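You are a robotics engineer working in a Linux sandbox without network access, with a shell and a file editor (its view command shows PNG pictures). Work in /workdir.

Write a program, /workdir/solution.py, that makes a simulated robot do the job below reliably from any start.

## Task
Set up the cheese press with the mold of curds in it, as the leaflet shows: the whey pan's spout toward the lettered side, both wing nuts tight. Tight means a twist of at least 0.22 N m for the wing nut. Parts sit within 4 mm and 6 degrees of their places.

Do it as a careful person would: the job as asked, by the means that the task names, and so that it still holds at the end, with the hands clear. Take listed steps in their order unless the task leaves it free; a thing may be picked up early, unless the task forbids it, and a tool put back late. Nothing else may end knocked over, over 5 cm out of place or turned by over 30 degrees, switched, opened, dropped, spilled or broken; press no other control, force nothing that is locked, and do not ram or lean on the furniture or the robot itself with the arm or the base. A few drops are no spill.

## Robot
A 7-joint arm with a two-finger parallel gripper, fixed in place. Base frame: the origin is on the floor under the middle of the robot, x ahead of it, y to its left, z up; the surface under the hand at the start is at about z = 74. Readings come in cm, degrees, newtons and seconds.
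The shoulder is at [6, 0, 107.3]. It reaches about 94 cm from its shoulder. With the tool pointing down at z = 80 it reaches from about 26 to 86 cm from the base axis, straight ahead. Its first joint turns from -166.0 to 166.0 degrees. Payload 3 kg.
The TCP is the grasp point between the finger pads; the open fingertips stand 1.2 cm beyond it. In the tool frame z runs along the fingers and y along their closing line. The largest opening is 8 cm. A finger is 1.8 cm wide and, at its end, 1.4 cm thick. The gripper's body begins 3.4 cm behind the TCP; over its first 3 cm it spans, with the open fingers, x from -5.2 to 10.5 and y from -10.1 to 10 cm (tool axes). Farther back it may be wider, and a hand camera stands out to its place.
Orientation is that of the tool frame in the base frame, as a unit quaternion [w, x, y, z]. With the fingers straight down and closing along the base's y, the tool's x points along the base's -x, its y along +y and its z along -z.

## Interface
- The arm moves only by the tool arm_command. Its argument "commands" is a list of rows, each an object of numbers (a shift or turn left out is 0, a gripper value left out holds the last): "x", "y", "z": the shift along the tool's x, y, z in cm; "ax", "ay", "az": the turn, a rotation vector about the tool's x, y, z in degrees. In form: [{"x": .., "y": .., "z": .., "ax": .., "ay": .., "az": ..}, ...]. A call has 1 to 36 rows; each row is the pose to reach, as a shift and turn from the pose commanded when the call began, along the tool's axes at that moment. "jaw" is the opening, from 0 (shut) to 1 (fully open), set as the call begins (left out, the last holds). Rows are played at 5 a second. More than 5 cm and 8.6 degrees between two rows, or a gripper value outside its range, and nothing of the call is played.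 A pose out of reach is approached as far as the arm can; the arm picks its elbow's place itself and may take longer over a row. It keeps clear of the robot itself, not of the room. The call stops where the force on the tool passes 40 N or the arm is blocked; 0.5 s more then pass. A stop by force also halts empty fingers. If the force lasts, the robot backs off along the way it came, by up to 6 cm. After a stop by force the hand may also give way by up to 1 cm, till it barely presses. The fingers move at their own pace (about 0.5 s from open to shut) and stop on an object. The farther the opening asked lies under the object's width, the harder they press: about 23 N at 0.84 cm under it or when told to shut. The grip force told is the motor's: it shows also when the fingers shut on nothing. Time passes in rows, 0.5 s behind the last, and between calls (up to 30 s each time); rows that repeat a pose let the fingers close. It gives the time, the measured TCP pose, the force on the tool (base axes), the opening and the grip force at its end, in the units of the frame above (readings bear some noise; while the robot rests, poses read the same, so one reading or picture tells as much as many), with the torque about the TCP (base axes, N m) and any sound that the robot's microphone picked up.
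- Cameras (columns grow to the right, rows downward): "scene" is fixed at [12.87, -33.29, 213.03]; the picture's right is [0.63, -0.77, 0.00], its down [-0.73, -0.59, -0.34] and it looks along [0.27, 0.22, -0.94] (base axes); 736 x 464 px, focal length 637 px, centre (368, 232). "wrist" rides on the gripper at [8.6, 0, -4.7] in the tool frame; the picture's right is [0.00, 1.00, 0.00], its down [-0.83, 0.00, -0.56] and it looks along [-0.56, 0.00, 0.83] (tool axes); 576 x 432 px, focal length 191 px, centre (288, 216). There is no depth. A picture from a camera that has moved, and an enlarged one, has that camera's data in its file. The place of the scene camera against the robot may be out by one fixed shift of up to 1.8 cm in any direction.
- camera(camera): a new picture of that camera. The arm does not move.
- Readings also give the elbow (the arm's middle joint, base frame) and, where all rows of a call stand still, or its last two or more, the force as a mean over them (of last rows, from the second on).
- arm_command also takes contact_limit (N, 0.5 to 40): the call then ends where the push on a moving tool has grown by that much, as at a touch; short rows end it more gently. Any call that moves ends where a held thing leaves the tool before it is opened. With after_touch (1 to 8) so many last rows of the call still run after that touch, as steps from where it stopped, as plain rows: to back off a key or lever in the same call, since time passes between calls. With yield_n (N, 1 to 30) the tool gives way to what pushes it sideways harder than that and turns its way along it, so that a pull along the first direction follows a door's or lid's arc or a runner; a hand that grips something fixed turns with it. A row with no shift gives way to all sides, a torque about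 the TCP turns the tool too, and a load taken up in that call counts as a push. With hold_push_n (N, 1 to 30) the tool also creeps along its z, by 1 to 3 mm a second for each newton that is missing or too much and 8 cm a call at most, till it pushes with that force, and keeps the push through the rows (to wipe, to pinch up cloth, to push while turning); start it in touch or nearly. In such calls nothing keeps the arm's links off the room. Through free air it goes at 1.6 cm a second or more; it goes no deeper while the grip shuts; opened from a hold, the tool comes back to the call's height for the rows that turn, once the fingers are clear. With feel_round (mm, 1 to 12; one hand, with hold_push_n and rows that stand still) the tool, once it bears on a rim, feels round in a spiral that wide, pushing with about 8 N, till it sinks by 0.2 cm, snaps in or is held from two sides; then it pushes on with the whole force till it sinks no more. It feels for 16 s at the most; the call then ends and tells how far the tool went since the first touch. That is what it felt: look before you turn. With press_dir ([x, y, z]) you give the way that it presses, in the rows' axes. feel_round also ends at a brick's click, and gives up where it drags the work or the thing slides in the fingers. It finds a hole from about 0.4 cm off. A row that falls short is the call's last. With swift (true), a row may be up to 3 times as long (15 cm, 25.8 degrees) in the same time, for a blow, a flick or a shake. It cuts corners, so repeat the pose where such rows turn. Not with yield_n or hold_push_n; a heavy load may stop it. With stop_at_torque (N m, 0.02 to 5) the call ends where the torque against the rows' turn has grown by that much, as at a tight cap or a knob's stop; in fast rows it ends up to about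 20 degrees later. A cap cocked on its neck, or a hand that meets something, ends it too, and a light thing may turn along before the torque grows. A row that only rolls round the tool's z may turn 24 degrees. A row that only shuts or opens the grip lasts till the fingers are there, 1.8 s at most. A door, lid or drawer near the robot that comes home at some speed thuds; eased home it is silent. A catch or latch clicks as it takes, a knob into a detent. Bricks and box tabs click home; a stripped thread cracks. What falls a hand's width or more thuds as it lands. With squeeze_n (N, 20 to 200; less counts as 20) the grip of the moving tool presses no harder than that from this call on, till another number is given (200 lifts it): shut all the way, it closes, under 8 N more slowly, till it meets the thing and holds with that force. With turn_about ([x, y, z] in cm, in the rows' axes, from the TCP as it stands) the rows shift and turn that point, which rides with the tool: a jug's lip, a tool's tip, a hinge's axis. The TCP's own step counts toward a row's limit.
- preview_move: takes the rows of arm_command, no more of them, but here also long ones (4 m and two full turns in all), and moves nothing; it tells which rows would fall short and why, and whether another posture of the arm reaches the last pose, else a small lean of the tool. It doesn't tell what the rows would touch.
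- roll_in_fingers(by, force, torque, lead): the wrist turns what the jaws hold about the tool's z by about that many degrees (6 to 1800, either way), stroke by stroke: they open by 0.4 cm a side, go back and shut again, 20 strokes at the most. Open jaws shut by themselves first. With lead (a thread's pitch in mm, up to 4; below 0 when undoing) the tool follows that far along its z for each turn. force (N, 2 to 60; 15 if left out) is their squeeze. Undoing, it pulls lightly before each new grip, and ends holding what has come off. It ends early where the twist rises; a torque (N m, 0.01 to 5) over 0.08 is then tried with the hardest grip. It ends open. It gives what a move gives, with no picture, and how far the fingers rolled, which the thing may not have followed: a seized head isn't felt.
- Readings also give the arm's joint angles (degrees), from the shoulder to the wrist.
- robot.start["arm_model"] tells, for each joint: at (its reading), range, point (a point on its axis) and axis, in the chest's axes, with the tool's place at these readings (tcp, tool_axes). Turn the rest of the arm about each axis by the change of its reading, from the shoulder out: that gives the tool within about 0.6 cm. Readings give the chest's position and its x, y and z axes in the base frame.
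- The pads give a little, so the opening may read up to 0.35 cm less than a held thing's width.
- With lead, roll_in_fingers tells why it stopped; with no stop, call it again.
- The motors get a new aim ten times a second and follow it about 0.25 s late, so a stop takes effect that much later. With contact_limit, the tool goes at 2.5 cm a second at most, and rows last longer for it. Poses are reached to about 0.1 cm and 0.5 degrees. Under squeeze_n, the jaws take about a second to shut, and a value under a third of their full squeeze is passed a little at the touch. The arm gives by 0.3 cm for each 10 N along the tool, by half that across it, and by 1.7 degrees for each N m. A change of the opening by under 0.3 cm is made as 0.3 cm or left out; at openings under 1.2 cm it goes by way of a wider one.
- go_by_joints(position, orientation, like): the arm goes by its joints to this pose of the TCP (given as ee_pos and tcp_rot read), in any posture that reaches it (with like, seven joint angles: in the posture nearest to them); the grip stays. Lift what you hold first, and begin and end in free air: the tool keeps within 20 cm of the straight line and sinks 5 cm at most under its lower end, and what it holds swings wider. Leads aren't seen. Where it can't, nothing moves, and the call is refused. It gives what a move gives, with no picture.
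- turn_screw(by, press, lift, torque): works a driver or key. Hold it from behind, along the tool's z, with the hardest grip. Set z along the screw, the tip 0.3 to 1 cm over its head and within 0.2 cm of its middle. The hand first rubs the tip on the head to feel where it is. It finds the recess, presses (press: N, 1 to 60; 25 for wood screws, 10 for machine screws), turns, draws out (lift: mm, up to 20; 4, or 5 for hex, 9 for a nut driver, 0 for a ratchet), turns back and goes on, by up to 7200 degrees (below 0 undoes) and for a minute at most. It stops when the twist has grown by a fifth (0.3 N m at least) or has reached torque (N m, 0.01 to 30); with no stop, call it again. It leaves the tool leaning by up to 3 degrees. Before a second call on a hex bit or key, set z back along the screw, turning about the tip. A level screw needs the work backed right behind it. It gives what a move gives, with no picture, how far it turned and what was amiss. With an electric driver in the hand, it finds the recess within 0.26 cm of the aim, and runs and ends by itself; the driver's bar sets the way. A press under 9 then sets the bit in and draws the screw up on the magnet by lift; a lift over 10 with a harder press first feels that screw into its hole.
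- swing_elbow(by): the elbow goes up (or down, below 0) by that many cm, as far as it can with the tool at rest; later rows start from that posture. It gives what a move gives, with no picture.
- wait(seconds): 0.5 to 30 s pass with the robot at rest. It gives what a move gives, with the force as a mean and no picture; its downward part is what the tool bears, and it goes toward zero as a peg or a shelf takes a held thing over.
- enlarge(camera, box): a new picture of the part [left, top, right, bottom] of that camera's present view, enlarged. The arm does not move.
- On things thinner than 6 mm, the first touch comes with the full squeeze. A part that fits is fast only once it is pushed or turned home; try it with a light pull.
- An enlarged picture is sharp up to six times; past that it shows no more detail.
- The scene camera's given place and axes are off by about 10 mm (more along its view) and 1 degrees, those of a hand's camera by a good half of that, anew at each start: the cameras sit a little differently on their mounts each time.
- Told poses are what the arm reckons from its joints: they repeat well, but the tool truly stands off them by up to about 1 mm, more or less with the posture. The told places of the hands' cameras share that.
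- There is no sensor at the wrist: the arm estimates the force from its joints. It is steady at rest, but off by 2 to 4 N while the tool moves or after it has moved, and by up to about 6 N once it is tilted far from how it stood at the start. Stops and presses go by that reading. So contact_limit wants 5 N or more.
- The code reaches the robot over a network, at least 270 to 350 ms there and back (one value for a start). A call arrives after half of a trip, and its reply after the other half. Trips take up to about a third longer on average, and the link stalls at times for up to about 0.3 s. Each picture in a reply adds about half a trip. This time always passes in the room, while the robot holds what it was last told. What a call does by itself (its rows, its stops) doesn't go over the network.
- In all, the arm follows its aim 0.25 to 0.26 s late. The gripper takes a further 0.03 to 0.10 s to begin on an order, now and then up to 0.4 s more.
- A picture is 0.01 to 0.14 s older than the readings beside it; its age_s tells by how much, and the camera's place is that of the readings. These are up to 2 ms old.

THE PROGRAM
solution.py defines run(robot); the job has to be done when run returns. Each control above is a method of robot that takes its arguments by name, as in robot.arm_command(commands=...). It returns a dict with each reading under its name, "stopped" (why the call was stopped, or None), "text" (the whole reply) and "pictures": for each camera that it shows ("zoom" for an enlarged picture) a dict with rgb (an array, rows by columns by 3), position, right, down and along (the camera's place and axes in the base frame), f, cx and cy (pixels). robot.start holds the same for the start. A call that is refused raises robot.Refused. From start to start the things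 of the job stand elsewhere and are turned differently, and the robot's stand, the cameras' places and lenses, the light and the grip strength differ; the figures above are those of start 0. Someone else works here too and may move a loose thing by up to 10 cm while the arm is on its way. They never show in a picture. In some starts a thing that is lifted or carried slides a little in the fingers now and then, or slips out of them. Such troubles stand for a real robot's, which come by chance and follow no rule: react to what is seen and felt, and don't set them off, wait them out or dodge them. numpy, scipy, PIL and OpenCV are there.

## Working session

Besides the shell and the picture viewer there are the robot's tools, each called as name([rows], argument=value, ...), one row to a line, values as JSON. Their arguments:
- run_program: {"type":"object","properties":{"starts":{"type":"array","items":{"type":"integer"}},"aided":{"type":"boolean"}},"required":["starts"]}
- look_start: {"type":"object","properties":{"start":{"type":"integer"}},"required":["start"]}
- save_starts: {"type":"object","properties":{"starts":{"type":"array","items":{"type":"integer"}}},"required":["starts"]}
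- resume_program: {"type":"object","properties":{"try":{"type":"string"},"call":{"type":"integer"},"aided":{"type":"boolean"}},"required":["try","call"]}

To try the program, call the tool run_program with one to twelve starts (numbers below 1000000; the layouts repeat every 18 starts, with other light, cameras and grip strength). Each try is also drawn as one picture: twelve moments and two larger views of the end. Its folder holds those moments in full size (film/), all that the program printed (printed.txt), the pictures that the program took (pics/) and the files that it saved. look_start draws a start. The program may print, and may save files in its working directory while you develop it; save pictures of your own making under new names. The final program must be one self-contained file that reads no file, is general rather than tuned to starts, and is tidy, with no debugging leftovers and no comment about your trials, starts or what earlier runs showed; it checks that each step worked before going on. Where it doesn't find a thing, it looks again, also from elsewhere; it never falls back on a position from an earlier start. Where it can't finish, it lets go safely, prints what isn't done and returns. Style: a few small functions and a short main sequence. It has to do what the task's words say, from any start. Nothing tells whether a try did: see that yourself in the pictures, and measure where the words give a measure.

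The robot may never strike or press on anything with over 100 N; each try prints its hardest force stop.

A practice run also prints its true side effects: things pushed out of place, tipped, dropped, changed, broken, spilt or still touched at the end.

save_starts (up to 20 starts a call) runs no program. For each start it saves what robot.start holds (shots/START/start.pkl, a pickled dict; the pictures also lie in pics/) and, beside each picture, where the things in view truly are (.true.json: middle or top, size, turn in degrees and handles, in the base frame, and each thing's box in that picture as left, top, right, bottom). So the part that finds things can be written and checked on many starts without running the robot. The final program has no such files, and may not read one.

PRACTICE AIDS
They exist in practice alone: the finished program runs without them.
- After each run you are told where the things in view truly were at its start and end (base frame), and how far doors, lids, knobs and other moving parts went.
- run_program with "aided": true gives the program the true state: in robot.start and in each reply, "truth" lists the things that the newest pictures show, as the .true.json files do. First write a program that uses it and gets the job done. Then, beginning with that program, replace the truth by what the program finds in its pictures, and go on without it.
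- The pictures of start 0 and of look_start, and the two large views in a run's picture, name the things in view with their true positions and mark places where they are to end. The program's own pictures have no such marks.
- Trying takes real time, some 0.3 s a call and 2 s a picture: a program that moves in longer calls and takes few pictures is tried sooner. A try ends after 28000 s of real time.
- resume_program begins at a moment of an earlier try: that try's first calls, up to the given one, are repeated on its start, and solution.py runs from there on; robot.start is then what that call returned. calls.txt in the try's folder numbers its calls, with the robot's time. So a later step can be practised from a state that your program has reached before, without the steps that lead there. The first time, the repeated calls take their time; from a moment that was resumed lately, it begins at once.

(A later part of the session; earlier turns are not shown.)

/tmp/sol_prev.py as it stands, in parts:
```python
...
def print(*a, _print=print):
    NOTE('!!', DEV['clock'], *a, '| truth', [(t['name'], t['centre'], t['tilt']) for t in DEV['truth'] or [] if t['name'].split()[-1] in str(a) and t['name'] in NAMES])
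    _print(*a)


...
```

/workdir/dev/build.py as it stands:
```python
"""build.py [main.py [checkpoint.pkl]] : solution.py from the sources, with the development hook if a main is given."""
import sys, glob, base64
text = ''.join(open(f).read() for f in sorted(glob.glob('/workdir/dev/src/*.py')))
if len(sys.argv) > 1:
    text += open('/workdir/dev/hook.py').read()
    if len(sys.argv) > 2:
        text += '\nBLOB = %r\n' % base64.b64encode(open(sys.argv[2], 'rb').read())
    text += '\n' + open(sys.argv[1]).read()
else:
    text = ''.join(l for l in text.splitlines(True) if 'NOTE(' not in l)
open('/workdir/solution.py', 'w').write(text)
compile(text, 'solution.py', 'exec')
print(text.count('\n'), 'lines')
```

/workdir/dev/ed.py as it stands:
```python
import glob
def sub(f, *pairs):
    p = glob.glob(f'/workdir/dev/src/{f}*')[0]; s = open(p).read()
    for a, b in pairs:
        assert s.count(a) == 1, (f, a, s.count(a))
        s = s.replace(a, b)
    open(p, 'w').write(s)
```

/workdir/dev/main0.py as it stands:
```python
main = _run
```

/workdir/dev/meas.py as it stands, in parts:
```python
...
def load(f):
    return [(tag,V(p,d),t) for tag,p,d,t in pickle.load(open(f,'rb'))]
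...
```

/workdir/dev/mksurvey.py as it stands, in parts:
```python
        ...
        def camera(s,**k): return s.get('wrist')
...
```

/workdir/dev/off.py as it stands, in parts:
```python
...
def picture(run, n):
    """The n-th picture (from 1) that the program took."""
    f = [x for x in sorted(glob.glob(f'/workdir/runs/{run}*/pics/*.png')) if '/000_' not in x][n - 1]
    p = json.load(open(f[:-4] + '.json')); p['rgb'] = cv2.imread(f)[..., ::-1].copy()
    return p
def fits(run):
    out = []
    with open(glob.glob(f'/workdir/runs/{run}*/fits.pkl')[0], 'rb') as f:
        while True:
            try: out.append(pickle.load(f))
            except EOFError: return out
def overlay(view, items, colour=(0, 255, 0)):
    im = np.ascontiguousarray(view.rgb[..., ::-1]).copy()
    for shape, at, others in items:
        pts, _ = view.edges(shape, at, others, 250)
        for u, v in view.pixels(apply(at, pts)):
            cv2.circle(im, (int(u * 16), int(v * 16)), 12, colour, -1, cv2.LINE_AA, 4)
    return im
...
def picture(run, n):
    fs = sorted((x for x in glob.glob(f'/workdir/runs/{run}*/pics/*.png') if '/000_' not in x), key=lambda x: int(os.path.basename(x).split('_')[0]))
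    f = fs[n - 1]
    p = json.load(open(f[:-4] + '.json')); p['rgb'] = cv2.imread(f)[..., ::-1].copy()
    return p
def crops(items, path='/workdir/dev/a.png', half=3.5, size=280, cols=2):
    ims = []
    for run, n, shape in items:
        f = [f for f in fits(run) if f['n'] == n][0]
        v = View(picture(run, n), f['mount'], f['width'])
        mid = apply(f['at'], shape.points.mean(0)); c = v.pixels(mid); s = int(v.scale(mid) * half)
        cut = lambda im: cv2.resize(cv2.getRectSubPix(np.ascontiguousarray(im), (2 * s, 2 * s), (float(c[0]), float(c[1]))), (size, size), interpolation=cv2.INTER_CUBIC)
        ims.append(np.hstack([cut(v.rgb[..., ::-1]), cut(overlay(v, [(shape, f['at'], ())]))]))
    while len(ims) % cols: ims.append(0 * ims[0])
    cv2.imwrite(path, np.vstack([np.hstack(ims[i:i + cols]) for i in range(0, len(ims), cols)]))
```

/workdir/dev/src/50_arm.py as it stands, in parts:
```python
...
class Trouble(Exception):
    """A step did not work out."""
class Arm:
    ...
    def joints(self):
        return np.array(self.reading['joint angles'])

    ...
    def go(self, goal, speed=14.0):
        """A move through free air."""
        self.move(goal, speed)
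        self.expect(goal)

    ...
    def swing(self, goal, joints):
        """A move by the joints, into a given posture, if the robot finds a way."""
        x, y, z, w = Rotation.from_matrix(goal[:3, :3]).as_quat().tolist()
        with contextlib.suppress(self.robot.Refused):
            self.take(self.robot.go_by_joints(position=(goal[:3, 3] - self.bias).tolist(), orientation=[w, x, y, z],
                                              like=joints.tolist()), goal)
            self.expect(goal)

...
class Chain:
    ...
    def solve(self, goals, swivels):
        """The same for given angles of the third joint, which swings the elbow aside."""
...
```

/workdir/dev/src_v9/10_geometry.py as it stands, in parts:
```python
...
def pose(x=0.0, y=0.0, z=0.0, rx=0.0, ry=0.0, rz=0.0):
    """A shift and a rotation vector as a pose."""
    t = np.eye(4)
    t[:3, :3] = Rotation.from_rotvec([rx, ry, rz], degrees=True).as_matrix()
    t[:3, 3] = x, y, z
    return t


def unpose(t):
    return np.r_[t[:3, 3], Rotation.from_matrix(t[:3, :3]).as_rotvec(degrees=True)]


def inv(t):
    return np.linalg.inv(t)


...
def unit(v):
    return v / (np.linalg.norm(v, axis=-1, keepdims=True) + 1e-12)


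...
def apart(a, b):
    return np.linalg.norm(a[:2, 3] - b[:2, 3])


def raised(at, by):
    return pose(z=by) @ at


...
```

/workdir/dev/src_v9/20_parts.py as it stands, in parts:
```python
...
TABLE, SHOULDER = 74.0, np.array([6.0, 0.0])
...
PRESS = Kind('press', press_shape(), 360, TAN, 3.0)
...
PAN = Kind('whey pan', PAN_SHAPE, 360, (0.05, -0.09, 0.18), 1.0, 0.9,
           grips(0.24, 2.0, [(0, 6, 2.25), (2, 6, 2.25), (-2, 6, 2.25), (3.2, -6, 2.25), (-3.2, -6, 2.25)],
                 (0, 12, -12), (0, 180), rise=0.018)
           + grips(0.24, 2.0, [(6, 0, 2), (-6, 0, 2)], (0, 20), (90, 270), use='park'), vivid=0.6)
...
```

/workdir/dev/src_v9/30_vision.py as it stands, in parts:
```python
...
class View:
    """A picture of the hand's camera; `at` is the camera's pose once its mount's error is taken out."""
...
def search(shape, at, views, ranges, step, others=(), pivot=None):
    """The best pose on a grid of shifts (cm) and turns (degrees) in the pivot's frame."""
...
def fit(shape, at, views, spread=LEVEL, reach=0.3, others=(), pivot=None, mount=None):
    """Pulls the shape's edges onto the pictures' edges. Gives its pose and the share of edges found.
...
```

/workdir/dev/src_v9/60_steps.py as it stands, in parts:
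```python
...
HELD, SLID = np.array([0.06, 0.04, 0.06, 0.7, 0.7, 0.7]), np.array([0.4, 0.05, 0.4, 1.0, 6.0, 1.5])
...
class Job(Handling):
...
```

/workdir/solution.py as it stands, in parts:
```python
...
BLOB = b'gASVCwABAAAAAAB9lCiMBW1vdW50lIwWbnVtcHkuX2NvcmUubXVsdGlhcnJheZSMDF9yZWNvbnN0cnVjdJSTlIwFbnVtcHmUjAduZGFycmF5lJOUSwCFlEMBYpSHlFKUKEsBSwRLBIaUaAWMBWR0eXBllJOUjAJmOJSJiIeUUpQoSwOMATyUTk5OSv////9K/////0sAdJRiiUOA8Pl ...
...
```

resume_program(try="058_start135", call=153, aided=true)

```text
start 135: the program ran to its end; ended at 324 s after 9 calls; force stops 0; side effects: none; picture: runs/059_start135/film.png
truly, at the start (base frame, cm): cheese press middle [55.6, -3.8, 85.5], turned 51.0 degrees; whey pan middle [45.0, 22.5, 75.0], turned -84.0 degrees; cheese mold middle [38.7, -31.6, 78.1], turned -151.0 degrees; follower disc middle [58.4, -31.6, 75.6], turned -80.0 degrees; pusher block middle [43.7, 38.1, 76.2], turned 134.0 degrees; pressure bar middle [60.0, 27.7, 74.9], turned -92.0 degrees; press spring middle [35.8, -19.2, 75.7], turned -19.0 degrees; press spring middle [51.9, -44.5, 75.7], turned 22.0 degrees; top bar middle [68.5, 25.3, 74.8], turned 101.0 degrees; wing nut middle [78.8, 8.1, 75.2], turned 42.0 degrees; wing nut middle [68.2, -29.1, 75.2], turned -78.0 degrees
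truly, at the end (base frame, cm): cheese press middle [55.6, -3.8, 85.5], turned 51.0 degrees; whey pan middle [57.1, -5.1, 78.4], turned 51.0 degrees; cheese mold middle [55.8, -4.0, 81.9], turned -115.0 degrees; follower disc middle [55.9, -4.0, 84.8], turned -41.0 degrees; pusher block middle [43.7, 38.1, 76.2], turned 134.0 degrees; pressure bar middle [60.0, 27.7, 74.9], turned -92.0 degrees; press spring middle [35.8, -19.2, 75.7], turned -19.0 degrees; press spring middle [51.9, -44.5, 75.7], turned 22.0 degrees; top bar middle [68.5, 25.3, 74.8], turned 101.0 degrees; wing nut middle [78.8, 8.1, 75.2], turned 42.0 degrees; wing nut middle [68.2, -29.1, 75.2], turned -78.0 degrees
[ 14.   0.  32. 124.   0.  56. -15.] [43.65, 38.16, 103.74] [11.89, 5.9, 138.87]
want [ 43.   0.   2. 123.   0.  57. -15.] got [ 14.   0.  32. 124.   0.  56. -15.] clock: 313.0 ee_pos: [43.65, 38.16, 103.74] tcp_rot: [-0.002, -0.501, 0.866, 0.001] contact_force: [2.2, 0.4, -2.7] moment: [0.18, 0.61, 0.12] grip_wi
want [ 45.   0.   0. 123.   0.  57. -15.] got [ 14.   0.  32. 124.   0.  56. -15.] clock: 314.9 ee_pos: [43.65, 38.16, 103.74] tcp_rot: [-0.002, -0.501, 0.866, 0.001] contact_force: [2.1, 0.4, -2.7] moment: [0.19, 0.6, 0.12] grip_wid
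want [ 70.   0. -25. 123.   0.  57. -15.] got [ 14.   0.  32. 124.   0.  56. -15.] clock: 317.6 ee_pos: [43.65, 38.16, 103.74] tcp_rot: [-0.002, -0.501, 0.866, 0.001] contact_force: [2.2, 0.4, -2.7] moment: [0.17, 0.61, 0.13] grip_wi
want [ 20.   0.  25. 123.   0.  57. -15.] got [ 14.   0.  32. 124.   0.  56. -15.] clock: 318.8 ee_pos: [43.65, 38.16, 103.74] tcp_rot: [-0.002, -0.501, 0.866, 0.001] contact_force: [2.2, 0.3, -2.7] moment: [0.18, 0.59, 0.14] grip_wi
swing 3 [ 14.   0.  32. 124.   0.  56. -15.] [43.65, 38.16, 103.74] [11.89, 5.9, 138.87]
swing 6 [ 14.   0.  32. 124.   0.  56. -15.] [43.64, 38.16, 103.74] [11.89, 5.9, 138.87]
swing -3 [-41.  24.  92. 122. -28.  62.   5.] [43.68, 38.11, 103.74] [21.0, -2.22, 136.21]
```

```bash
cd /workdir && python3 - <<'EOF'
import glob, re, numpy as np
rows = []
for f in glob.glob('runs/05[4-7]_start*/log.txt'):
    last = None
    for l in open(f):
        m = re.search(r' \[ *(-?\d+) +(-?\d+) +(-?\d+) +(-?\d+) +(-?\d+) +(-?\d+) +(-?\d+)\]', l)
        if l.startswith('   #'):
            j = np.array(m.groups(), int) if m else None
            if ' go_ ' in l and j is not None and last is not None:
                rows.append((abs(last[1]), last[2], j[2]))
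            last = j if j is not None else (last if 'jaw' in l else None)
rows = np.array(rows)
for lo, hi in (0, 1), (2, 3), (4, 5), (6, 7), (8, 9), (10, 14), (15, 90):
    s = rows[(rows[:, 0] >= lo) & (rows[:, 0] <= hi)]
    print(lo, hi, len(s), 'no effect', (np.abs(s[:, 1] - s[:, 2]) < 3).sum())
EOF
cat > dev/main20.py <<'EOF'
def main(robot):
    r = robot.wait(seconds=0.5)
    s = pickle.loads(base64.b64decode(BLOB))
    robot.start = {**r, **s['start'], 'pictures': robot.camera(camera='wrist')['pictures']}
    job = Job(robot); arm = job.arm
    at = arm.at
    out = unit(at[:2, 3] - SHOULDER)
    for target, d in (0, -3), (30, -6), (0, -9), (45, -12), (0, 6), (-30, 9), (0, -12):
        aside = pose(*d * out) @ at
        want = job.chain.solve(aside[None], [target])[0][0]
        arm.swing(aside, want)
        got = arm.joints.round()
        arm.go(at)
        print(d, 'want', want.round(), 'got', got, 'back', arm.joints.round())
    arm.go(raised(at, -15))
    print('down', arm.joints.round())
EOF
python3 dev/build.py dev/main20.py runs/056_start111/cp_run_down9.pkl
```

```text
0 1 73 no effect 73
2 3 61 no effect 42
4 5 49 no effect 13
6 7 39 no effect 0
8 9 36 no effect 0
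10 14 79 no effect 0
15 90 478 no effect 0
1791 lines
```

resume_program(try="058_start135", call=153, aided=true)

```text
start 135: the program ran to its end; ended at 339 s after 17 calls; force stops 0; side effects: none; picture: runs/060_start135/film.png
truly, at the start (base frame, cm): cheese press middle [55.6, -3.8, 85.5], turned 51.0 degrees; whey pan middle [45.0, 22.5, 75.0], turned -84.0 degrees; cheese mold middle [38.7, -31.6, 78.1], turned -151.0 degrees; follower disc middle [58.4, -31.6, 75.6], turned -80.0 degrees; pusher block middle [43.7, 38.1, 76.2], turned 134.0 degrees; pressure bar middle [60.0, 27.7, 74.9], turned -92.0 degrees; press spring middle [35.8, -19.2, 75.7], turned -19.0 degrees; press spring middle [51.9, -44.5, 75.7], turned 22.0 degrees; top bar middle [68.5, 25.3, 74.8], turned 101.0 degrees; wing nut middle [78.8, 8.1, 75.2], turned 42.0 degrees; wing nut middle [68.2, -29.1, 75.2], turned -78.0 degrees
truly, at the end (base frame, cm): cheese press middle [55.6, -3.8, 85.5], turned 51.0 degrees; whey pan middle [57.1, -5.1, 78.4], turned 51.0 degrees; cheese mold middle [55.8, -4.0, 81.9], turned -115.0 degrees; follower disc middle [55.9, -4.0, 84.8], turned -41.0 degrees; pusher block middle [43.7, 38.1, 76.2], turned 134.0 degrees; pressure bar middle [60.0, 27.7, 74.9], turned -92.0 degrees; press spring middle [35.8, -19.2, 75.7], turned -19.0 degrees; press spring middle [51.9, -44.5, 75.7], turned 22.0 degrees; top bar middle [68.5, 25.3, 74.8], turned 101.0 degrees; wing nut middle [78.8, 8.1, 75.2], turned 42.0 degrees; wing nut middle [68.2, -29.1, 75.2], turned -78.0 degrees
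-3 want [ 45.  -5.   0. 129.   0.  56. -15.] got [ 44.  -5.   2. 129.   0.  56. -15.] back [ 44.   0.   2. 124.   0.  56. -15.]
-6 want [ 15. -11.  30. 135.   7.  55. -20.] got [ 15. -11.  29. 135.   7.  56. -20.] back [ 15.   0.  31. 123.   0.  57. -15.]
-9 want [ 45. -15.   0. 140.   0.  55. -15.] got [ 46. -15.  -1. 140.  -0.  55. -14.] back [ 46.   0.  -0. 123.  -0.  57. -15.]
-12 want [ -2. -29.  45. 145.  24.  59. -33.] got [  0. -28.  43. 145.  22.  59. -32.] back [ -9.   0.  54. 124.   0.  56. -15.]
6 want [ 45.  10.   0. 111.   0.  60. -15.] got [ 45.  10.   0. 111.   0.  60. -15.] back [ 45.   0.   0. 124.   0.  56. -15.]
9 want [ 73.  17. -30. 103.  10.  62. -21.] got [ 70.  17. -27. 103.   9.  62. -20.] back [ 72.   0. -27. 124.   0.  56. -15.]
-12 want [ 45. -20.   0. 146.   0.  55. -15.] got [ 46. -21.  -0. 146.   0.  55. -15.] back [ 45.   0.   0. 123.   0.  57. -15.]
down [ 44.  14.   1. 130.  -0.  36. -14.]
```

View /workdir/runs/058_start136/film.png

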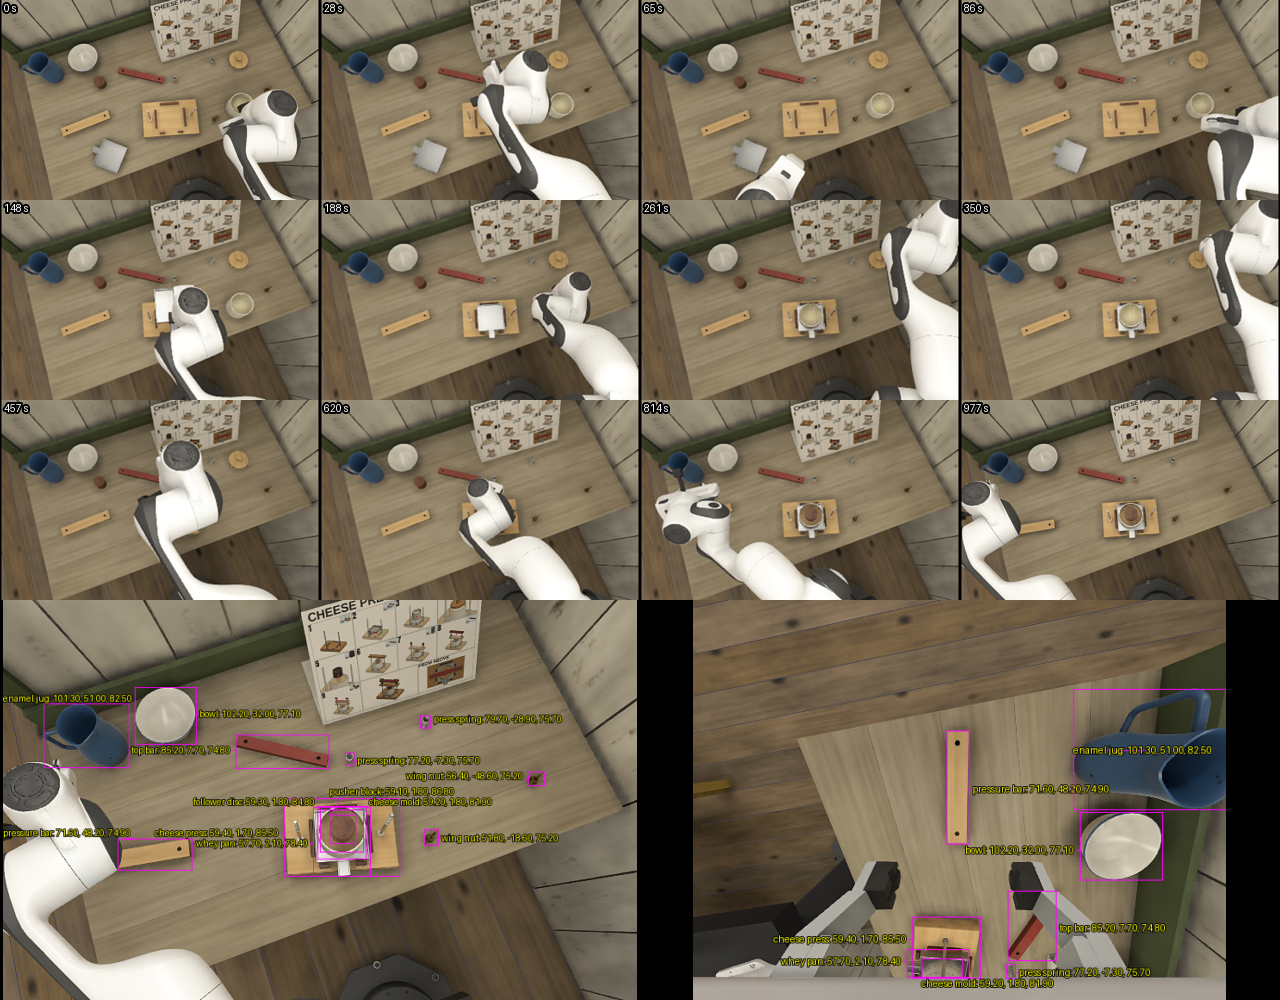

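View /workdir/runs/058_start142/film.png

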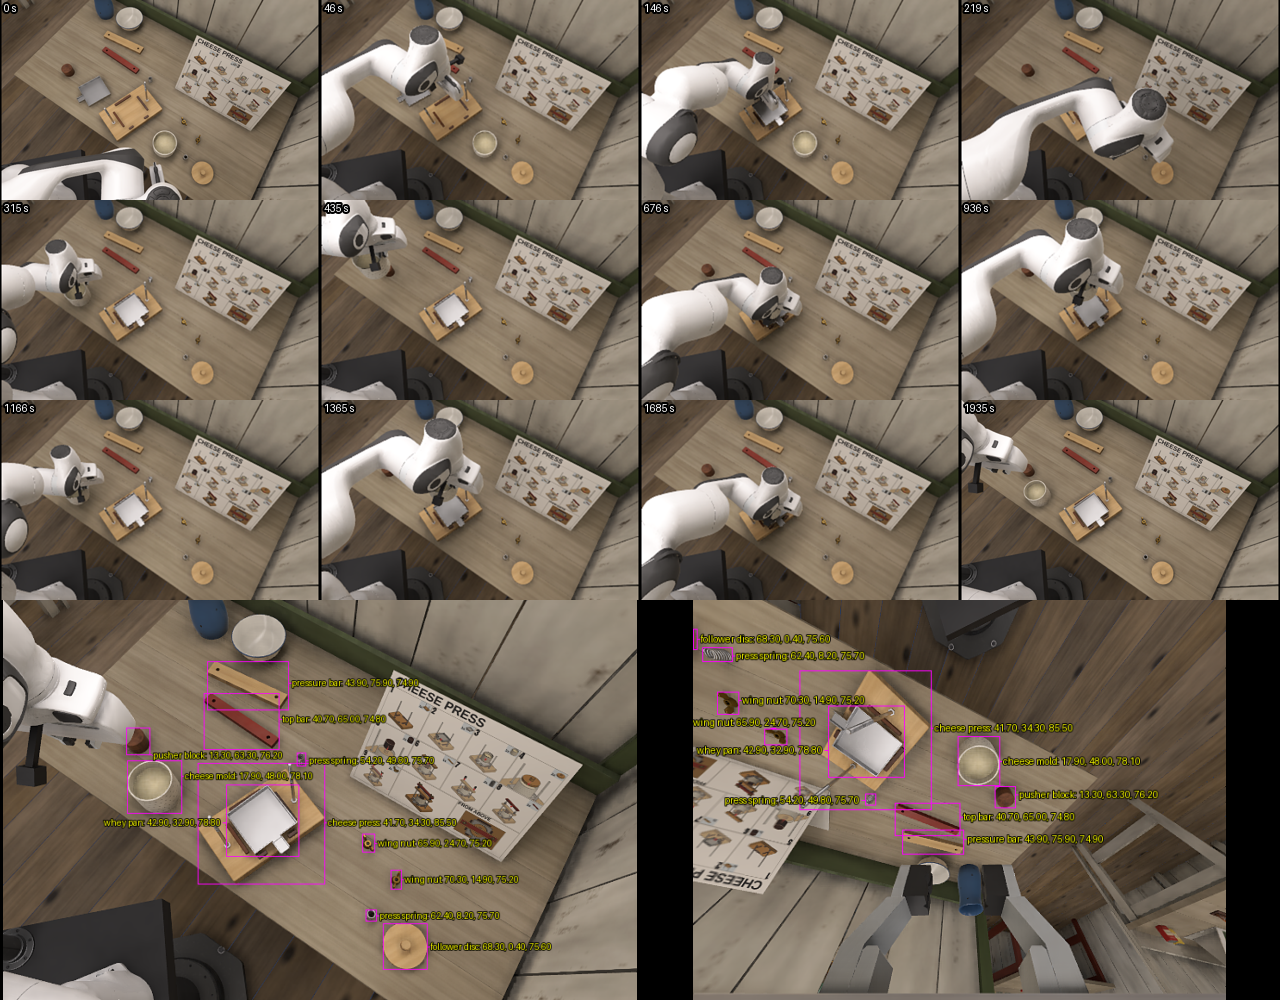

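```bash
cd /workdir/dev && python3 - <<'EOF'
from ed import sub
sub('60',
('''        self.set_elbow(goal, swivel, 10)

    def set_elbow(self, at, swivel, slack):
        """Swings the third joint to an angle, in steps that keep the tool near its pose."""
        arm = self.arm
        for most in 30, 30, 18, 40:
            if abs(off := swivel - arm.joints[2]) > slack:
                arm.swing(at, self.chain.solve(at[None], [arm.joints[2] + np.clip(off, -most, most)])[0][0])
        if abs(swivel - arm.joints[2]) > 30:
            raise Trouble('the elbow does not swing into place')
''', '''        self.set_elbow(goal, swivel, 10)
        if abs(swivel - arm.joints[2]) > 30:
            raise Trouble('the elbow does not swing into place')

    def set_elbow(self, at, swivel, slack):
        """Swings the third joint to an angle, in steps. An upright upper arm cannot, so the hand draws in for it."""
        arm = self.arm
        where = pose(*-7 * unit(at[:2, 3] - SHOULDER)) @ at if abs(arm.joints[1]) < 6 else at
        for most in 30, 30, 18, 40:
            if abs(off := swivel - arm.joints[2]) > slack:
                arm.swing(where, self.chain.solve(where[None], [arm.joints[2] + np.clip(off, -most, most)])[0][0])
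        if apart(arm.at, at) > 2:
            arm.go(at)
'''))
EOF
awk 'length>120' src/*.py; python3 build.py main0.py; cd ..; awk '{printf "%s:%s:%s ", $1, int($2), substr($4,1,3)}' runs/058_start142/calls.txt | cut -c600-1600; echo; ls runs/058_start142/pics | sed -n '70,110p' | grep png | tr '\n' ' '
```

```text
1777 lines
2:120:arm 63:122:arm 64:123:arm 65:125:arm 66:125:enl 67:129:arm 68:134:arm 69:135:enl 70:135:enl 71:146:arm 72:146:cam 73:147:enl 74:148:arm 75:150:arm 76:151:arm 77:152:arm 78:152:cam 79:153:enl 80:155:arm 81:156:arm 82:157:arm 83:159:arm 84:159:cam 85:159:enl 86:161:arm 87:163:arm 88:164:arm 89:165:arm 90:165:cam 91:166:enl 92:167:arm 93:169:arm 94:170:arm 95:171:arm 96:172:cam 97:172:enl 98:174:arm 99:176:arm 100:177:arm 101:179:arm 102:179:cam 103:180:enl 104:183:arm 105:191:arm 106:192:arm 107:194:go_ 108:195:go_ 109:196:go_ 110:198:go_ 111:199:arm 112:199:enl 113:207:arm 114:207:enl 115:210:arm 116:212:arm 117:213:arm 118:215:arm 119:215:enl 120:218:arm 121:221:arm 122:221:enl 123:222:enl 124:232:arm 125:232:cam 126:232:enl 127:234:arm 128:236:arm 129:238:arm 130:239:arm 131:239:cam 132:240:enl 133:241:arm 134:243:arm 135:245:arm 136:246:arm 137:246:cam 138:246:enl 139:248:arm 140:250:arm 141:252:arm 142:253:arm 143:253:cam 144:253:enl 145:255:arm 146:257:arm 147:258:arm 148:260:

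060_zoom.png 061_zoom.png 062_zoom.png 063_zoom.png 068_zoom.png 069_zoom.png 072_zoom.png 078_zoom.png 082_zoom.png 083_zoom.png 086_wrist.png 087_zoom.png 092_wrist.png 093_zoom.png 099_wrist.png 1005_zoom.png 1007_zoom.png 100_zoom.png 1012_zoom.png 1016_zoom.png 1017_zoom.png 
```

run_program(starts=[136,142,145,135], aided=true)

```text
start 136: the program ran to its end; ended at 1190 s after 546 calls; force stops 0; side effects: none; picture: runs/061_start136/film.png
truly, at the start (base frame, cm): cheese press middle [59.4, 1.7, 85.5], turned -106.0 degrees; whey pan middle [53.6, 35.0, 75.0], turned 139.0 degrees; cheese mold middle [53.4, -30.8, 78.1], turned -32.0 degrees; follower disc middle [75.8, -41.7, 75.6], turned 156.0 degrees; pusher block middle [88.1, 28.1, 76.2], turned -16.0 degrees; pressure bar middle [71.1, 40.4, 74.9], turned 92.0 degrees; press spring middle [79.7, -28.9, 75.7], turned 111.0 degrees; press spring middle [77.2, -7.3, 75.7], turned 132.0 degrees; top bar middle [85.2, 7.7, 74.8], turned -124.0 degrees; wing nut middle [56.4, -48.6, 75.2], turned 110.0 degrees; wing nut middle [51.8, -18.6, 75.2], turned 117.0 degrees
truly, at the end (base frame, cm): cheese press middle [59.4, 1.7, 85.5], turned -106.0 degrees; whey pan middle [57.6, 2.3, 78.4], turned -107.0 degrees; cheese mold middle [59.2, 1.8, 81.8], turned 28.0 degrees; follower disc middle [59.3, 1.9, 84.8], turned -146.0 degrees; pusher block middle [59.4, 1.8, 86.7], turned 148.0 degrees; pressure bar middle [59.2, 1.8, 89.8], turned -106.0 degrees; press spring middle [56.6, -7.2, 92.4], turned 125.0 degrees; press spring middle [61.7, 10.9, 92.4], turned 145.0 degrees; top bar middle [59.1, 1.8, 94.9], turned 75.0 degrees; wing nut middle [56.5, -7.3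, 96.9], turned 170.0 degrees; wing nut middle [61.8, 10.9, 96.9], turned 94.0 degrees
The press is set up and both wing nuts are tight.

start 142: the program ran to its end; ended at 1256 s after 582 calls; force stops 0; side effects: none; picture: runs/061_start142/film.png
truly, at the start (base frame, cm): cheese press middle [41.7, 34.3, 85.5], turned 25.0 degrees; whey pan middle [23.9, 48.7, 75.0], turned -68.0 degrees; cheese mold middle [54.3, 15.4, 78.1], turned -35.0 degrees; follower disc middle [68.3, 0.4, 75.6], turned -163.0 degrees; pusher block middle [13.3, 63.3, 76.2], turned 134.0 degrees; pressure bar middle [43.9, 75.9, 74.9], turned 140.0 degrees; press spring middle [62.4, 8.2, 75.7], turned -42.0 degrees; press spring middle [54.2, 49.8, 75.7], turned 137.0 degrees; top bar middle [40.7, 65.0, 74.8], turned -48.0 degrees; wing nut middle [65.9, 24.7, 75.2], turned 107.0 degrees; wing nut middle [70.3, 14.9, 75.2], turned 56.0 degrees
truly, at the end (base frame, cm): cheese press middle [41.7, 34.3, 85.5], turned 25.0 degrees; whey pan middle [42.6, 32.6, 78.4], turned 26.0 degrees; cheese mold middle [41.9, 34.1, 81.8], turned -9.0 degrees; follower disc middle [41.8, 34.1, 84.8], turned -109.0 degrees; pusher block middle [41.9, 34.1, 86.7], turned 99.0 degrees; pressure bar middle [41.8, 34.1, 89.8], turned -155.0 degrees; press spring middle [33.4, 30.3, 92.4], turned -2.0 degrees; press spring middle [50.3, 38.1, 92.4], turned 162.0 degrees; top bar middle [41.8, 34.2, 94.9], turned -155.0 degrees; wing nut middle [33.2, 30.0, 96.9], turned -136.0 degrees; wing nut middle [50.4, 38.1, 96.9], turned 126.0 degrees
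Again: the follower disc is not where it was.
The press is set up and both wing nuts are tight.

start 145: the program ran to its end; ended at 1164 s after 540 calls; force stops 0; side effects: none; picture: runs/061_start145/film.png
truly, at the start (base frame, cm): cheese press middle [36.8, 40.2, 85.5], turned 114.0 degrees; whey pan middle [8.3, 52.9, 75.0], turned -37.0 degrees; cheese mold middle [59.9, 2.0, 78.1], turned -78.0 degrees; follower disc middle [66.6, 23.0, 75.6], turned -134.0 degrees; pusher block middle [2.7, 70.4, 76.2], turned -10.0 degrees; pressure bar middle [14.6, 72.9, 74.9], turned 139.0 degrees; press spring middle [59.3, 31.2, 75.7], turned 116.0 degrees; press spring middle [78.1, 28.3, 75.7], turned 149.0 degrees; top bar middle [37.4, 67.0, 74.8], turned 149.0 degrees; wing nut middle [54.6, 50.8, 75.2], turned 83.0 degrees; wing nut middle [61.9, 37.0, 75.2], turned 87.0 degrees
truly, at the end (base frame, cm): cheese press middle [36.8, 40.2, 85.5], turned 114.0 degrees; whey pan middle [38.6, 41.0, 78.4], turned 113.0 degrees; cheese mold middle [37.0, 40.3, 81.8], turned -24.0 degrees; follower disc middle [37.1, 40.4, 84.8], turned -110.0 degrees; pusher block middle [37.1, 40.4, 86.7], turned -61.0 degrees; pressure bar middle [36.9, 40.3, 89.8], turned 114.0 degrees; press spring middle [33.2, 48.9, 92.4], turned 140.0 degrees; press spring middle [40.7, 31.7, 92.4], turned 174.0 degrees; top bar middle [36.9, 40.3, 94.9], turned 114.0 degrees; wing nut middle [33.2, 49.0, 96.9], turned 146.0 degrees; wing nut middle [40.8, 31.6, 96.9], turned -140.0 degrees
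The press is set up and both wing nuts are tight.

start 135: the program ran to its end; ended at 1270 s after 589 calls; force stops 0; side effects: none; picture: runs/061_start135/film.png
truly, at the start (base frame, cm): cheese press middle [55.6, -3.8, 85.5], turned 51.0 degrees; whey pan middle [45.0, 22.5, 75.0], turned -84.0 degrees; cheese mold middle [38.7, -31.6, 78.1], turned -151.0 degrees; follower disc middle [58.4, -31.6, 75.6], turned -80.0 degrees; pusher block middle [43.7, 38.1, 76.2], turned 134.0 degrees; pressure bar middle [60.0, 27.7, 74.9], turned -92.0 degrees; press spring middle [35.8, -19.2, 75.7], turned -19.0 degrees; press spring middle [51.9, -44.5, 75.7], turned 22.0 degrees; top bar middle [68.5, 25.3, 74.8], turned 101.0 degrees; wing nut middle [78.8, 8.1, 75.2], turned 42.0 degrees; wing nut middle [68.2, -29.1, 75.2], turned -78.0 degrees
truly, at the end (base frame, cm): cheese press middle [55.7, -3.8, 85.5], turned 51.0 degrees; whey pan middle [57.2, -5.0, 78.4], turned 51.0 degrees; cheese mold middle [55.8, -4.0, 81.8], turned -116.0 degrees; follower disc middle [55.9, -4.0, 84.8], turned -44.0 degrees; pusher block middle [55.9, -4.0, 86.7], turned 100.0 degrees; pressure bar middle [55.8, -4.0, 89.8], turned -129.0 degrees; press spring middle [50.0, -11.2, 92.4], turned 6.0 degrees; press spring middle [61.6, 3.3, 92.4], turned 73.0 degrees; top bar middle [55.8, -3.9, 94.9], turned 51.0 degrees; wing nut middle [61.8, 3.4, 96.9], turned 88.0 degrees; wing nut middle [49.9, -11.4, 96.9], turned -19.0 degrees
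Again: the whey pan is not in the fingers as it was.
Again: the arm did not arrive (stopped in row 3: the held thing left the tool; the commanded pose is now the measured one).
The press is set up and both wing nuts are tight.
```

```bash
cd /workdir && ls runs/058_start142/pics | grep png | sort -n | sed -n '38,62p' | tr '\n' ' '; cat > dev/mont.py <<'EOF'
"""mont.py run n1 n2 ... : the run's pictures with these numbers, side by side."""
import sys, glob, cv2, numpy as np, os
run, ims = sys.argv[1], []
for n in sys.argv[2:]:
    f = [x for x in glob.glob(f'/workdir/runs/{run}/pics/*.png') if int(os.path.basename(x).split('_')[0]) == int(n)][0]
    im = cv2.resize(cv2.imread(f), (480, 360), interpolation=cv2.INTER_AREA)
    cv2.putText(im, str(n), (5, 20), 0, 0.7, (0, 255, 255), 2); ims.append(im)
while len(ims) % 3: ims.append(0 * ims[0])
cv2.imwrite('/workdir/dev/a.png', np.vstack([np.hstack(ims[i:i + 3]) for i in range(0, len(ims), 3)]))
EOF
grep -n "cam\|enl" runs/058_start142/calls.txt | sed -n '36,60p' | awk '{printf "%s ", $1}'
```

```text
063_zoom.png 068_zoom.png 069_zoom.png 072_zoom.png 078_zoom.png 082_zoom.png 083_zoom.png 086_wrist.png 087_zoom.png 092_wrist.png 093_zoom.png 099_wrist.png 100_zoom.png 106_wrist.png 107_zoom.png 112_wrist.png 113_zoom.png 119_wrist.png 120_zoom.png 130_zoom.png 133_zoom.png 138_zoom.png 142_zoom.png 143_zoom.png 146_wrist.png 54:54 58:58 59:59 61:61 66:66 69:69 70:70 72:72 73:73 78:78 79:79 84:84 85:85 90:90 91:91 96:96 97:97 102:102 103:103 112:112 114:114 119:119 122:122 123:123 125:125 
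```

```bash
cd /workdir && python3 dev/mont.py 058_start142 78 82 87 93 100 107 113 119 120
```

```text
(no output)
```

View /workdir/dev/a.png

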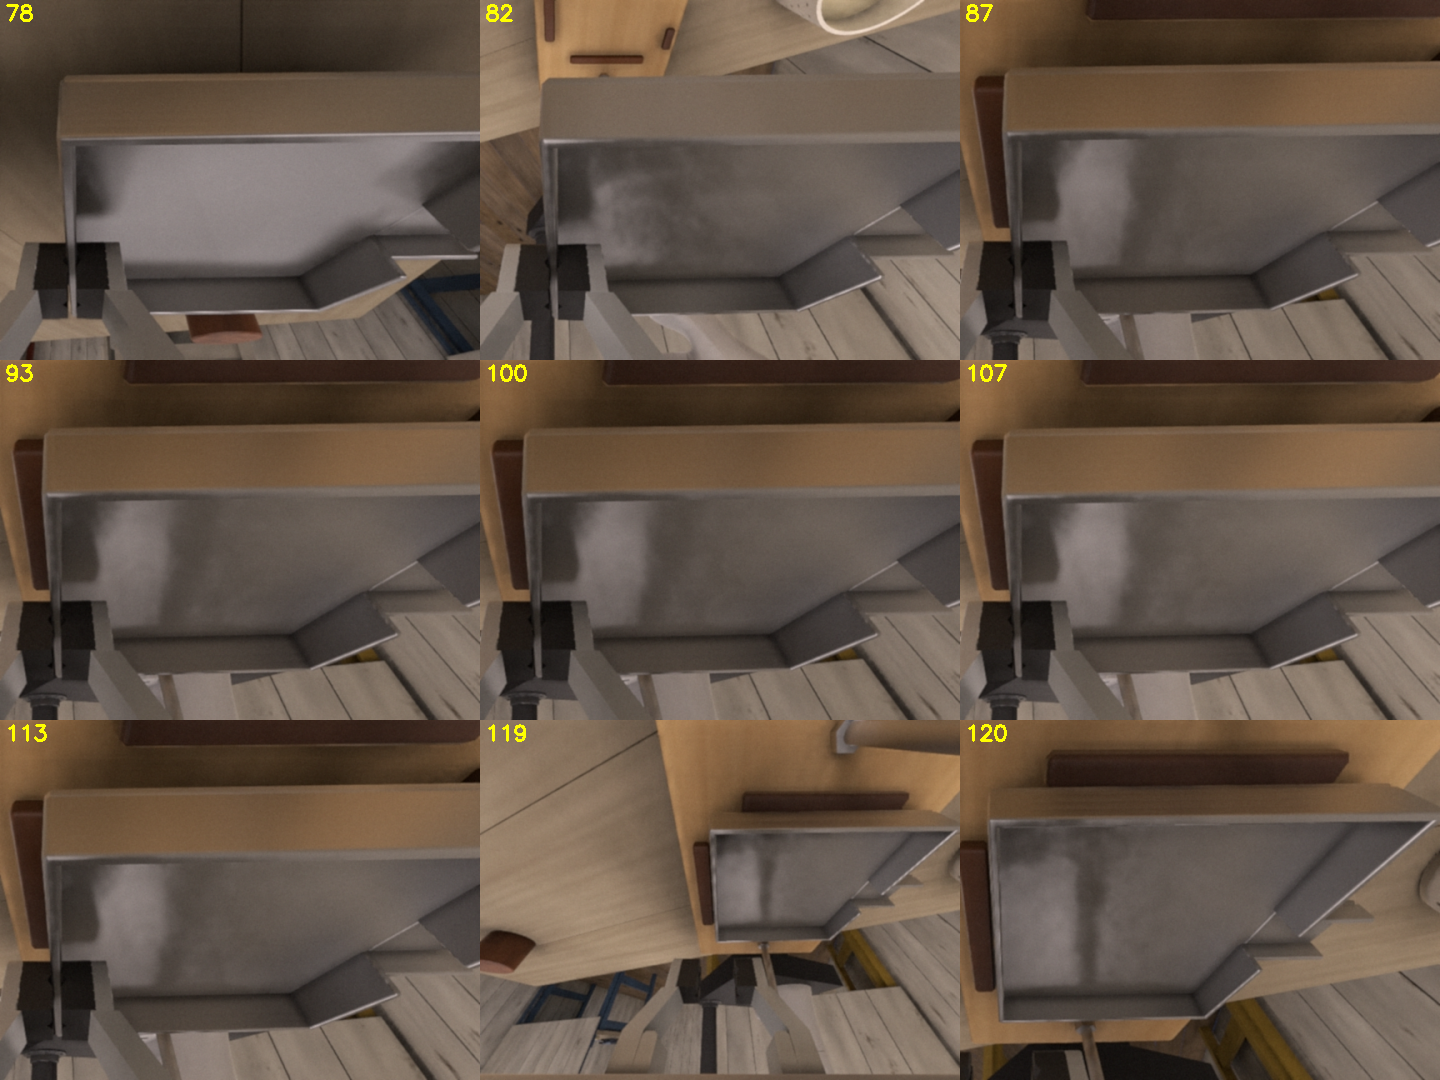

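```bash
cd /workdir && grep -n "> reach whey\|whey pan q\|seat whey\|mount \[" runs/061_start142/log.txt | cut -c1-220 | head -24; cat > dev/main21.py <<'EOF'
def main(robot):
    r = robot.camera(camera='wrist')
    for t in r['truth']:
        if t['name'] in ('whey pan', 'cheese press'): print({k: v for k, v in t.items() if k != 'box'})
    print(r['pictures']['wrist']['position'], robot.wait(seconds=0.5)['ee_pos'])
EOF
python3 dev/build.py dev/main21.py
```

```text
15: fit p15 cheese press q 0.91 at [41.98 34.1  74.  ] tilt 0.0 moved [-0.16 -0.09  0.    0.    0.   -0.08] err [0.18 0.03 0.  ] 0.0 true tilt 0 mount [ 0.2   0.05  0.26  0.37 -0.22  0.17]
16: fit p15 cheese press q 0.91 at [41.98 34.1  74.  ] tilt 0.0 moved [0. 0. 0. 0. 0. 0.] err [0.18 0.03 0.  ] 0.0 true tilt 0 mount [ 0.2   0.05  0.26  0.37 -0.22  0.17]
17: fit p15 cheese press q 0.91 at [41.98 34.1  74.  ] tilt 0.0 moved [-0. -0.  0.  0.  0. -0.] err [0.18 0.03 0.  ] 0.0 true tilt 0 mount [ 0.21  0.05  0.26  0.37 -0.23  0.17]
18: fit p15 cheese press q 0.58 at [41.98 34.1  74.  ] tilt 0.0 moved [ 0.    0.01  0.    0.    0.   -0.06] err [0.18 0.02 0.  ] 180.0 true tilt 0 mount [ 0.2   0.03  0.27  0.35 -0.23  0.22]
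25: fit p30 cheese press q 0.9 at [41.99 34.11 74.  ] tilt 0.0 moved [0. 0. 0. 0. 0. 0.] err [0.18 0.03 0.  ] 0.0 true tilt 0 mount [ 0.24  0.07  0.25  0.4  -0.29  0.15]
26: fit p30 cheese press q 0.9 at [41.99 34.11 74.  ] tilt 0.0 moved [ 0. -0.  0.  0.  0. -0.] err [0.18 0.03 0.  ] 0.0 true tilt 0 mount [ 0.24  0.07  0.25  0.4  -0.29  0.15]
42:> reach whey pan g4 seat cost 0.8 sw 0
47: fit p37 whey pan q 0.58 at [25.67 49.3  74.  ] tilt 0.0 moved [-0.03  0.03  0.    0.    0.   -0.01] err [ 0.24 -0.02  0.  ] -0.6 true tilt 0
54: fit p39 whey pan q 0.78 at [25.63 49.27 74.  ] tilt 0.0 moved [ 0.01 -0.05  0.   -0.   -0.    0.19] err [ 0.2  -0.04  0.  ] -0.4 true tilt 0
59: fit p40 whey pan q 0.69 at [25.68 49.3  76.88] tilt 1.05 moved [-0.03 -0.01  0.02  0.97  0.13 -0.44] err [ 0.15 -0.02  0.18] -0.2 true tilt 1
60: fit p40 whey pan q 0.71 at [25.6  49.39 76.8 ] tilt 0.66 moved [ 0.    0.01 -0.13  0.48 -0.17 -0.78] err [0.07 0.07 0.1 ] 0.2 true tilt 1
63: fit p41 whey pan q 0.63 at [ 41.88  34.18 103.13] tilt 1.27 moved [-0.   -0.02 -0.01  0.12  0.03  0.24] err [ 0.17 -0.01  0.23] -0.3 true tilt 1
64: fit p41 whey pan q 0.64 at [ 41.89  34.19 103.14] tilt 1.32 moved [ 0.01 -0.02 -0.03  0.19  0.07  0.27] err [ 0.18 -0.    0.24] -0.3 true tilt 1
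69: fit p44 whey pan q 0.72 at [41.99 34.23 79.72] tilt 0.46 moved [-0.01 -0.02 -0.01  0.02 -0.1  -0.09] err [0.19 0.03 0.12] -0.1 true tilt 0
70: fit p44 whey pan q 0.74 at [41.98 34.22 79.72] tilt 0.41 moved [-0.03 -0.02  0.01 -0.03 -0.11 -0.11] err [0.18 0.03 0.12] -0.1 true tilt 0
73:seat whey pan 0.09
77: fit p46 whey pan q 0.6 at [42.08 34.04 77.38] tilt 0.0 moved [-0.04 -0.    0.    0.    0.    0.26] err [ 0.2  -0.04 -0.02] -0.3 true tilt 0
1781 lines
```

resume_program(try="058_start142", call=73, aided=true)

```text
start 142: the program ran to its end; ended at 149 s after 2 calls; force stops 0; side effects: curd pan is still touched; picture: runs/062_start142/film.png
truly, at the start (base frame, cm): cheese press middle [41.7, 34.3, 85.5], turned 25.0 degrees; whey pan middle [23.9, 48.7, 75.0], turned -68.0 degrees; cheese mold middle [54.3, 15.4, 78.1], turned -35.0 degrees; follower disc middle [68.3, 0.4, 75.6], turned -163.0 degrees; pusher block middle [13.3, 63.3, 76.2], turned 134.0 degrees; pressure bar middle [43.9, 75.9, 74.9], turned 140.0 degrees; press spring middle [62.4, 8.2, 75.7], turned -42.0 degrees; press spring middle [54.2, 49.8, 75.7], turned 137.0 degrees; top bar middle [40.7, 65.0, 74.8], turned -48.0 degrees; wing nut middle [65.9, 24.7, 75.2], turned 107.0 degrees; wing nut middle [70.3, 14.9, 75.2], turned 56.0 degrees
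truly, at the end (base frame, cm): cheese press middle [41.7, 34.3, 85.5], turned 25.0 degrees; whey pan middle [42.6, 32.9, 80.8], turned 25.0 degrees; cheese mold middle [54.3, 15.4, 78.1], turned -35.0 degrees; follower disc middle [68.3, 0.4, 75.6], turned -163.0 degrees; pusher block middle [13.3, 63.3, 76.2], turned 134.0 degrees; pressure bar middle [43.9, 75.9, 74.9], turned 140.0 degrees; press spring middle [62.4, 8.2, 75.7], turned -42.0 degrees; press spring middle [54.2, 49.8, 75.7], turned 137.0 degrees; top bar middle [40.7, 65.0, 74.8], turned -48.0 degrees; wing nut middle [65.9, 24.7, 75.2], turned 107.0 degrees; wing nut middle [70.3, 14.9, 75.2], turned 56.0 degrees
{'name': 'cheese press', 'centre': [41.7, 34.3, 85.5], 'size': [26.0, 16.5, 23.1], 'yaw': 25.0, 'tilt': 0, 'foot_top_z': [74.0, 97.1]}
{'name': 'whey pan', 'centre': [42.6, 32.9, 80.8], 'size': [12.2, 15.5, 2.0], 'yaw': 25.0, 'tilt': 1, 'foot_top_z': [79.7, 81.9]}
[47.89 43.82 84.96] [39.33, 39.7, 82.15]
```

```bash
cd /workdir/dev && cat >> off.py <<'EOF'
def numbered(run, n):
    f = [x for x in glob.glob(f'/workdir/runs/{run}/pics/*.png') if int(os.path.basename(x).split('_')[0]) == n][0]
    p = json.load(open(f[:-4] + '.json')); p['rgb'] = cv2.imread(f)[..., ::-1].copy()
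    return p
EOF
cat > t42.py <<'EOF'
from off import *
f = [f for f in fits('061_start142') if f['n'] == 40][0]
mount = f['mount']; v0 = View(picture('061_start142', 40), mount, 0.15)
hold = inv(v0.tool) @ f['at']
press = (PRESS.shape, pose(41.99, 34.11, 74, rz=25))
ims = []
for n in 78, 82, 87, 93, 100, 107, 113:
    view = View(numbered('058_start142', n), mount, 0.15)
    shape, others, start = PAN.shape, [press], view.tool @ hold
    at, quality = fit(shape, start, [view], HELD, 0.3, others, view.tool)
    slid = search(shape, start, [view], [0.9, 0, 0.9, 0, 14, 0], 0.15, others, view.tool)
    s0 = unpose(inv(view.tool) @ slid @ inv(start) @ view.tool)
    slid, better = fit(shape, slid, [view], SLID, 0.3, others, view.tool)
    slide = unpose(pose(*-view.tool[:3, 3]) @ slid @ inv(start) @ pose(*view.tool[:3, 3]))
    take = better > quality + 0.04 + 0.4 * np.linalg.norm(slide[:2]) + 0.02 * np.linalg.norm(slide[3:])
    loc = lambda a: unpose(inv(view.tool) @ a @ inv(start) @ view.tool)
    print(n, 'held', round(quality, 2), loc(at), 'search', s0, 'slid', round(better, 2), loc(slid), take, 'at', (slid if take else at)[:3, 3], 'tool', view.tool[:3, 3])
    if n in (82, 87, 113): ims += [cv2.resize(overlay(view, [(shape, a, others)]), (640, 480)) for a in (at, slid)]
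    hold = inv(view.tool) @ (slid if take else at)
cv2.imwrite('a.png', np.vstack([np.hstack(ims[i:i + 2]) for i in range(0, 6, 2)]))
EOF
python3 t42.py
```

```text
78 held 0.63 [ 0.02  0.04 -0.01 -0.33 -0.3   0.23] search [ 0.15 -0.   -0.15 -0.   -0.    0.  ] slid 0.67 [ 0.05  0.04 -0.06 -0.23 -0.2   0.28] False at [25.61 49.37 76.93] tool [31.18 51.5  79.49]
82 held 0.61 [ 0.04  0.02 -0.03  0.3   0.27 -0.21] search [0.   0.   0.   0.   1.08 0.  ] slid 0.64 [ 0.1  -0.03 -0.13  0.52  0.53 -0.33] False at [ 42.07  34.35 103.09] tool [ 39.48  39.75 105.62]
87 held 0.68 [ 0.   -0.05 -0.03  0.08  0.02 -0.2 ] search [-0.  0. -0. -0.  0. -0.] slid 0.68 [ 0.02 -0.03 -0.1   0.37  0.17 -0.33] False at [42.02 34.35 79.8 ] tool [39.43 39.74 82.21]
93 held 0.68 [ 0.   -0.   -0.01  0.03  0.15  0.04] search [ 0. -0.  0. -0. -0. -0.] slid 0.69 [ 0.02 -0.01 -0.03  0.1   0.18  0.12] False at [42.13 34.4  79.82] tool [39.52 39.78 82.2 ]
100 held 0.66 [ 0.01 -0.   -0.01  0.03  0.11  0.06] search [ 0.  0.  0.  0. -0. -0.] slid 0.66 [ 0.02 -0.   -0.03  0.09  0.14  0.05] False at [42.16 34.38 79.83] tool [39.55 39.76 82.21]
107 held 0.66 [-0.    0.   -0.   -0.03  0.27 -0.01] search [ 0.    0.   -0.    0.    0.56 -0.  ] slid 0.64 [ 0.01  0.   -0.02  0.01  0.3  -0.  ] False at [42.21 34.36 79.87] tool [39.57 39.73 82.22]
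113 held 0.66 [ 0.   -0.   -0.01  0.04  0.22  0.03] search [-0.    0.   -0.    0.    0.54  0.  ] slid 0.64 [ 0.01  0.   -0.03  0.1   0.26  0.03] False at [42.27 34.37 79.89] tool [39.65 39.75 82.24]
```

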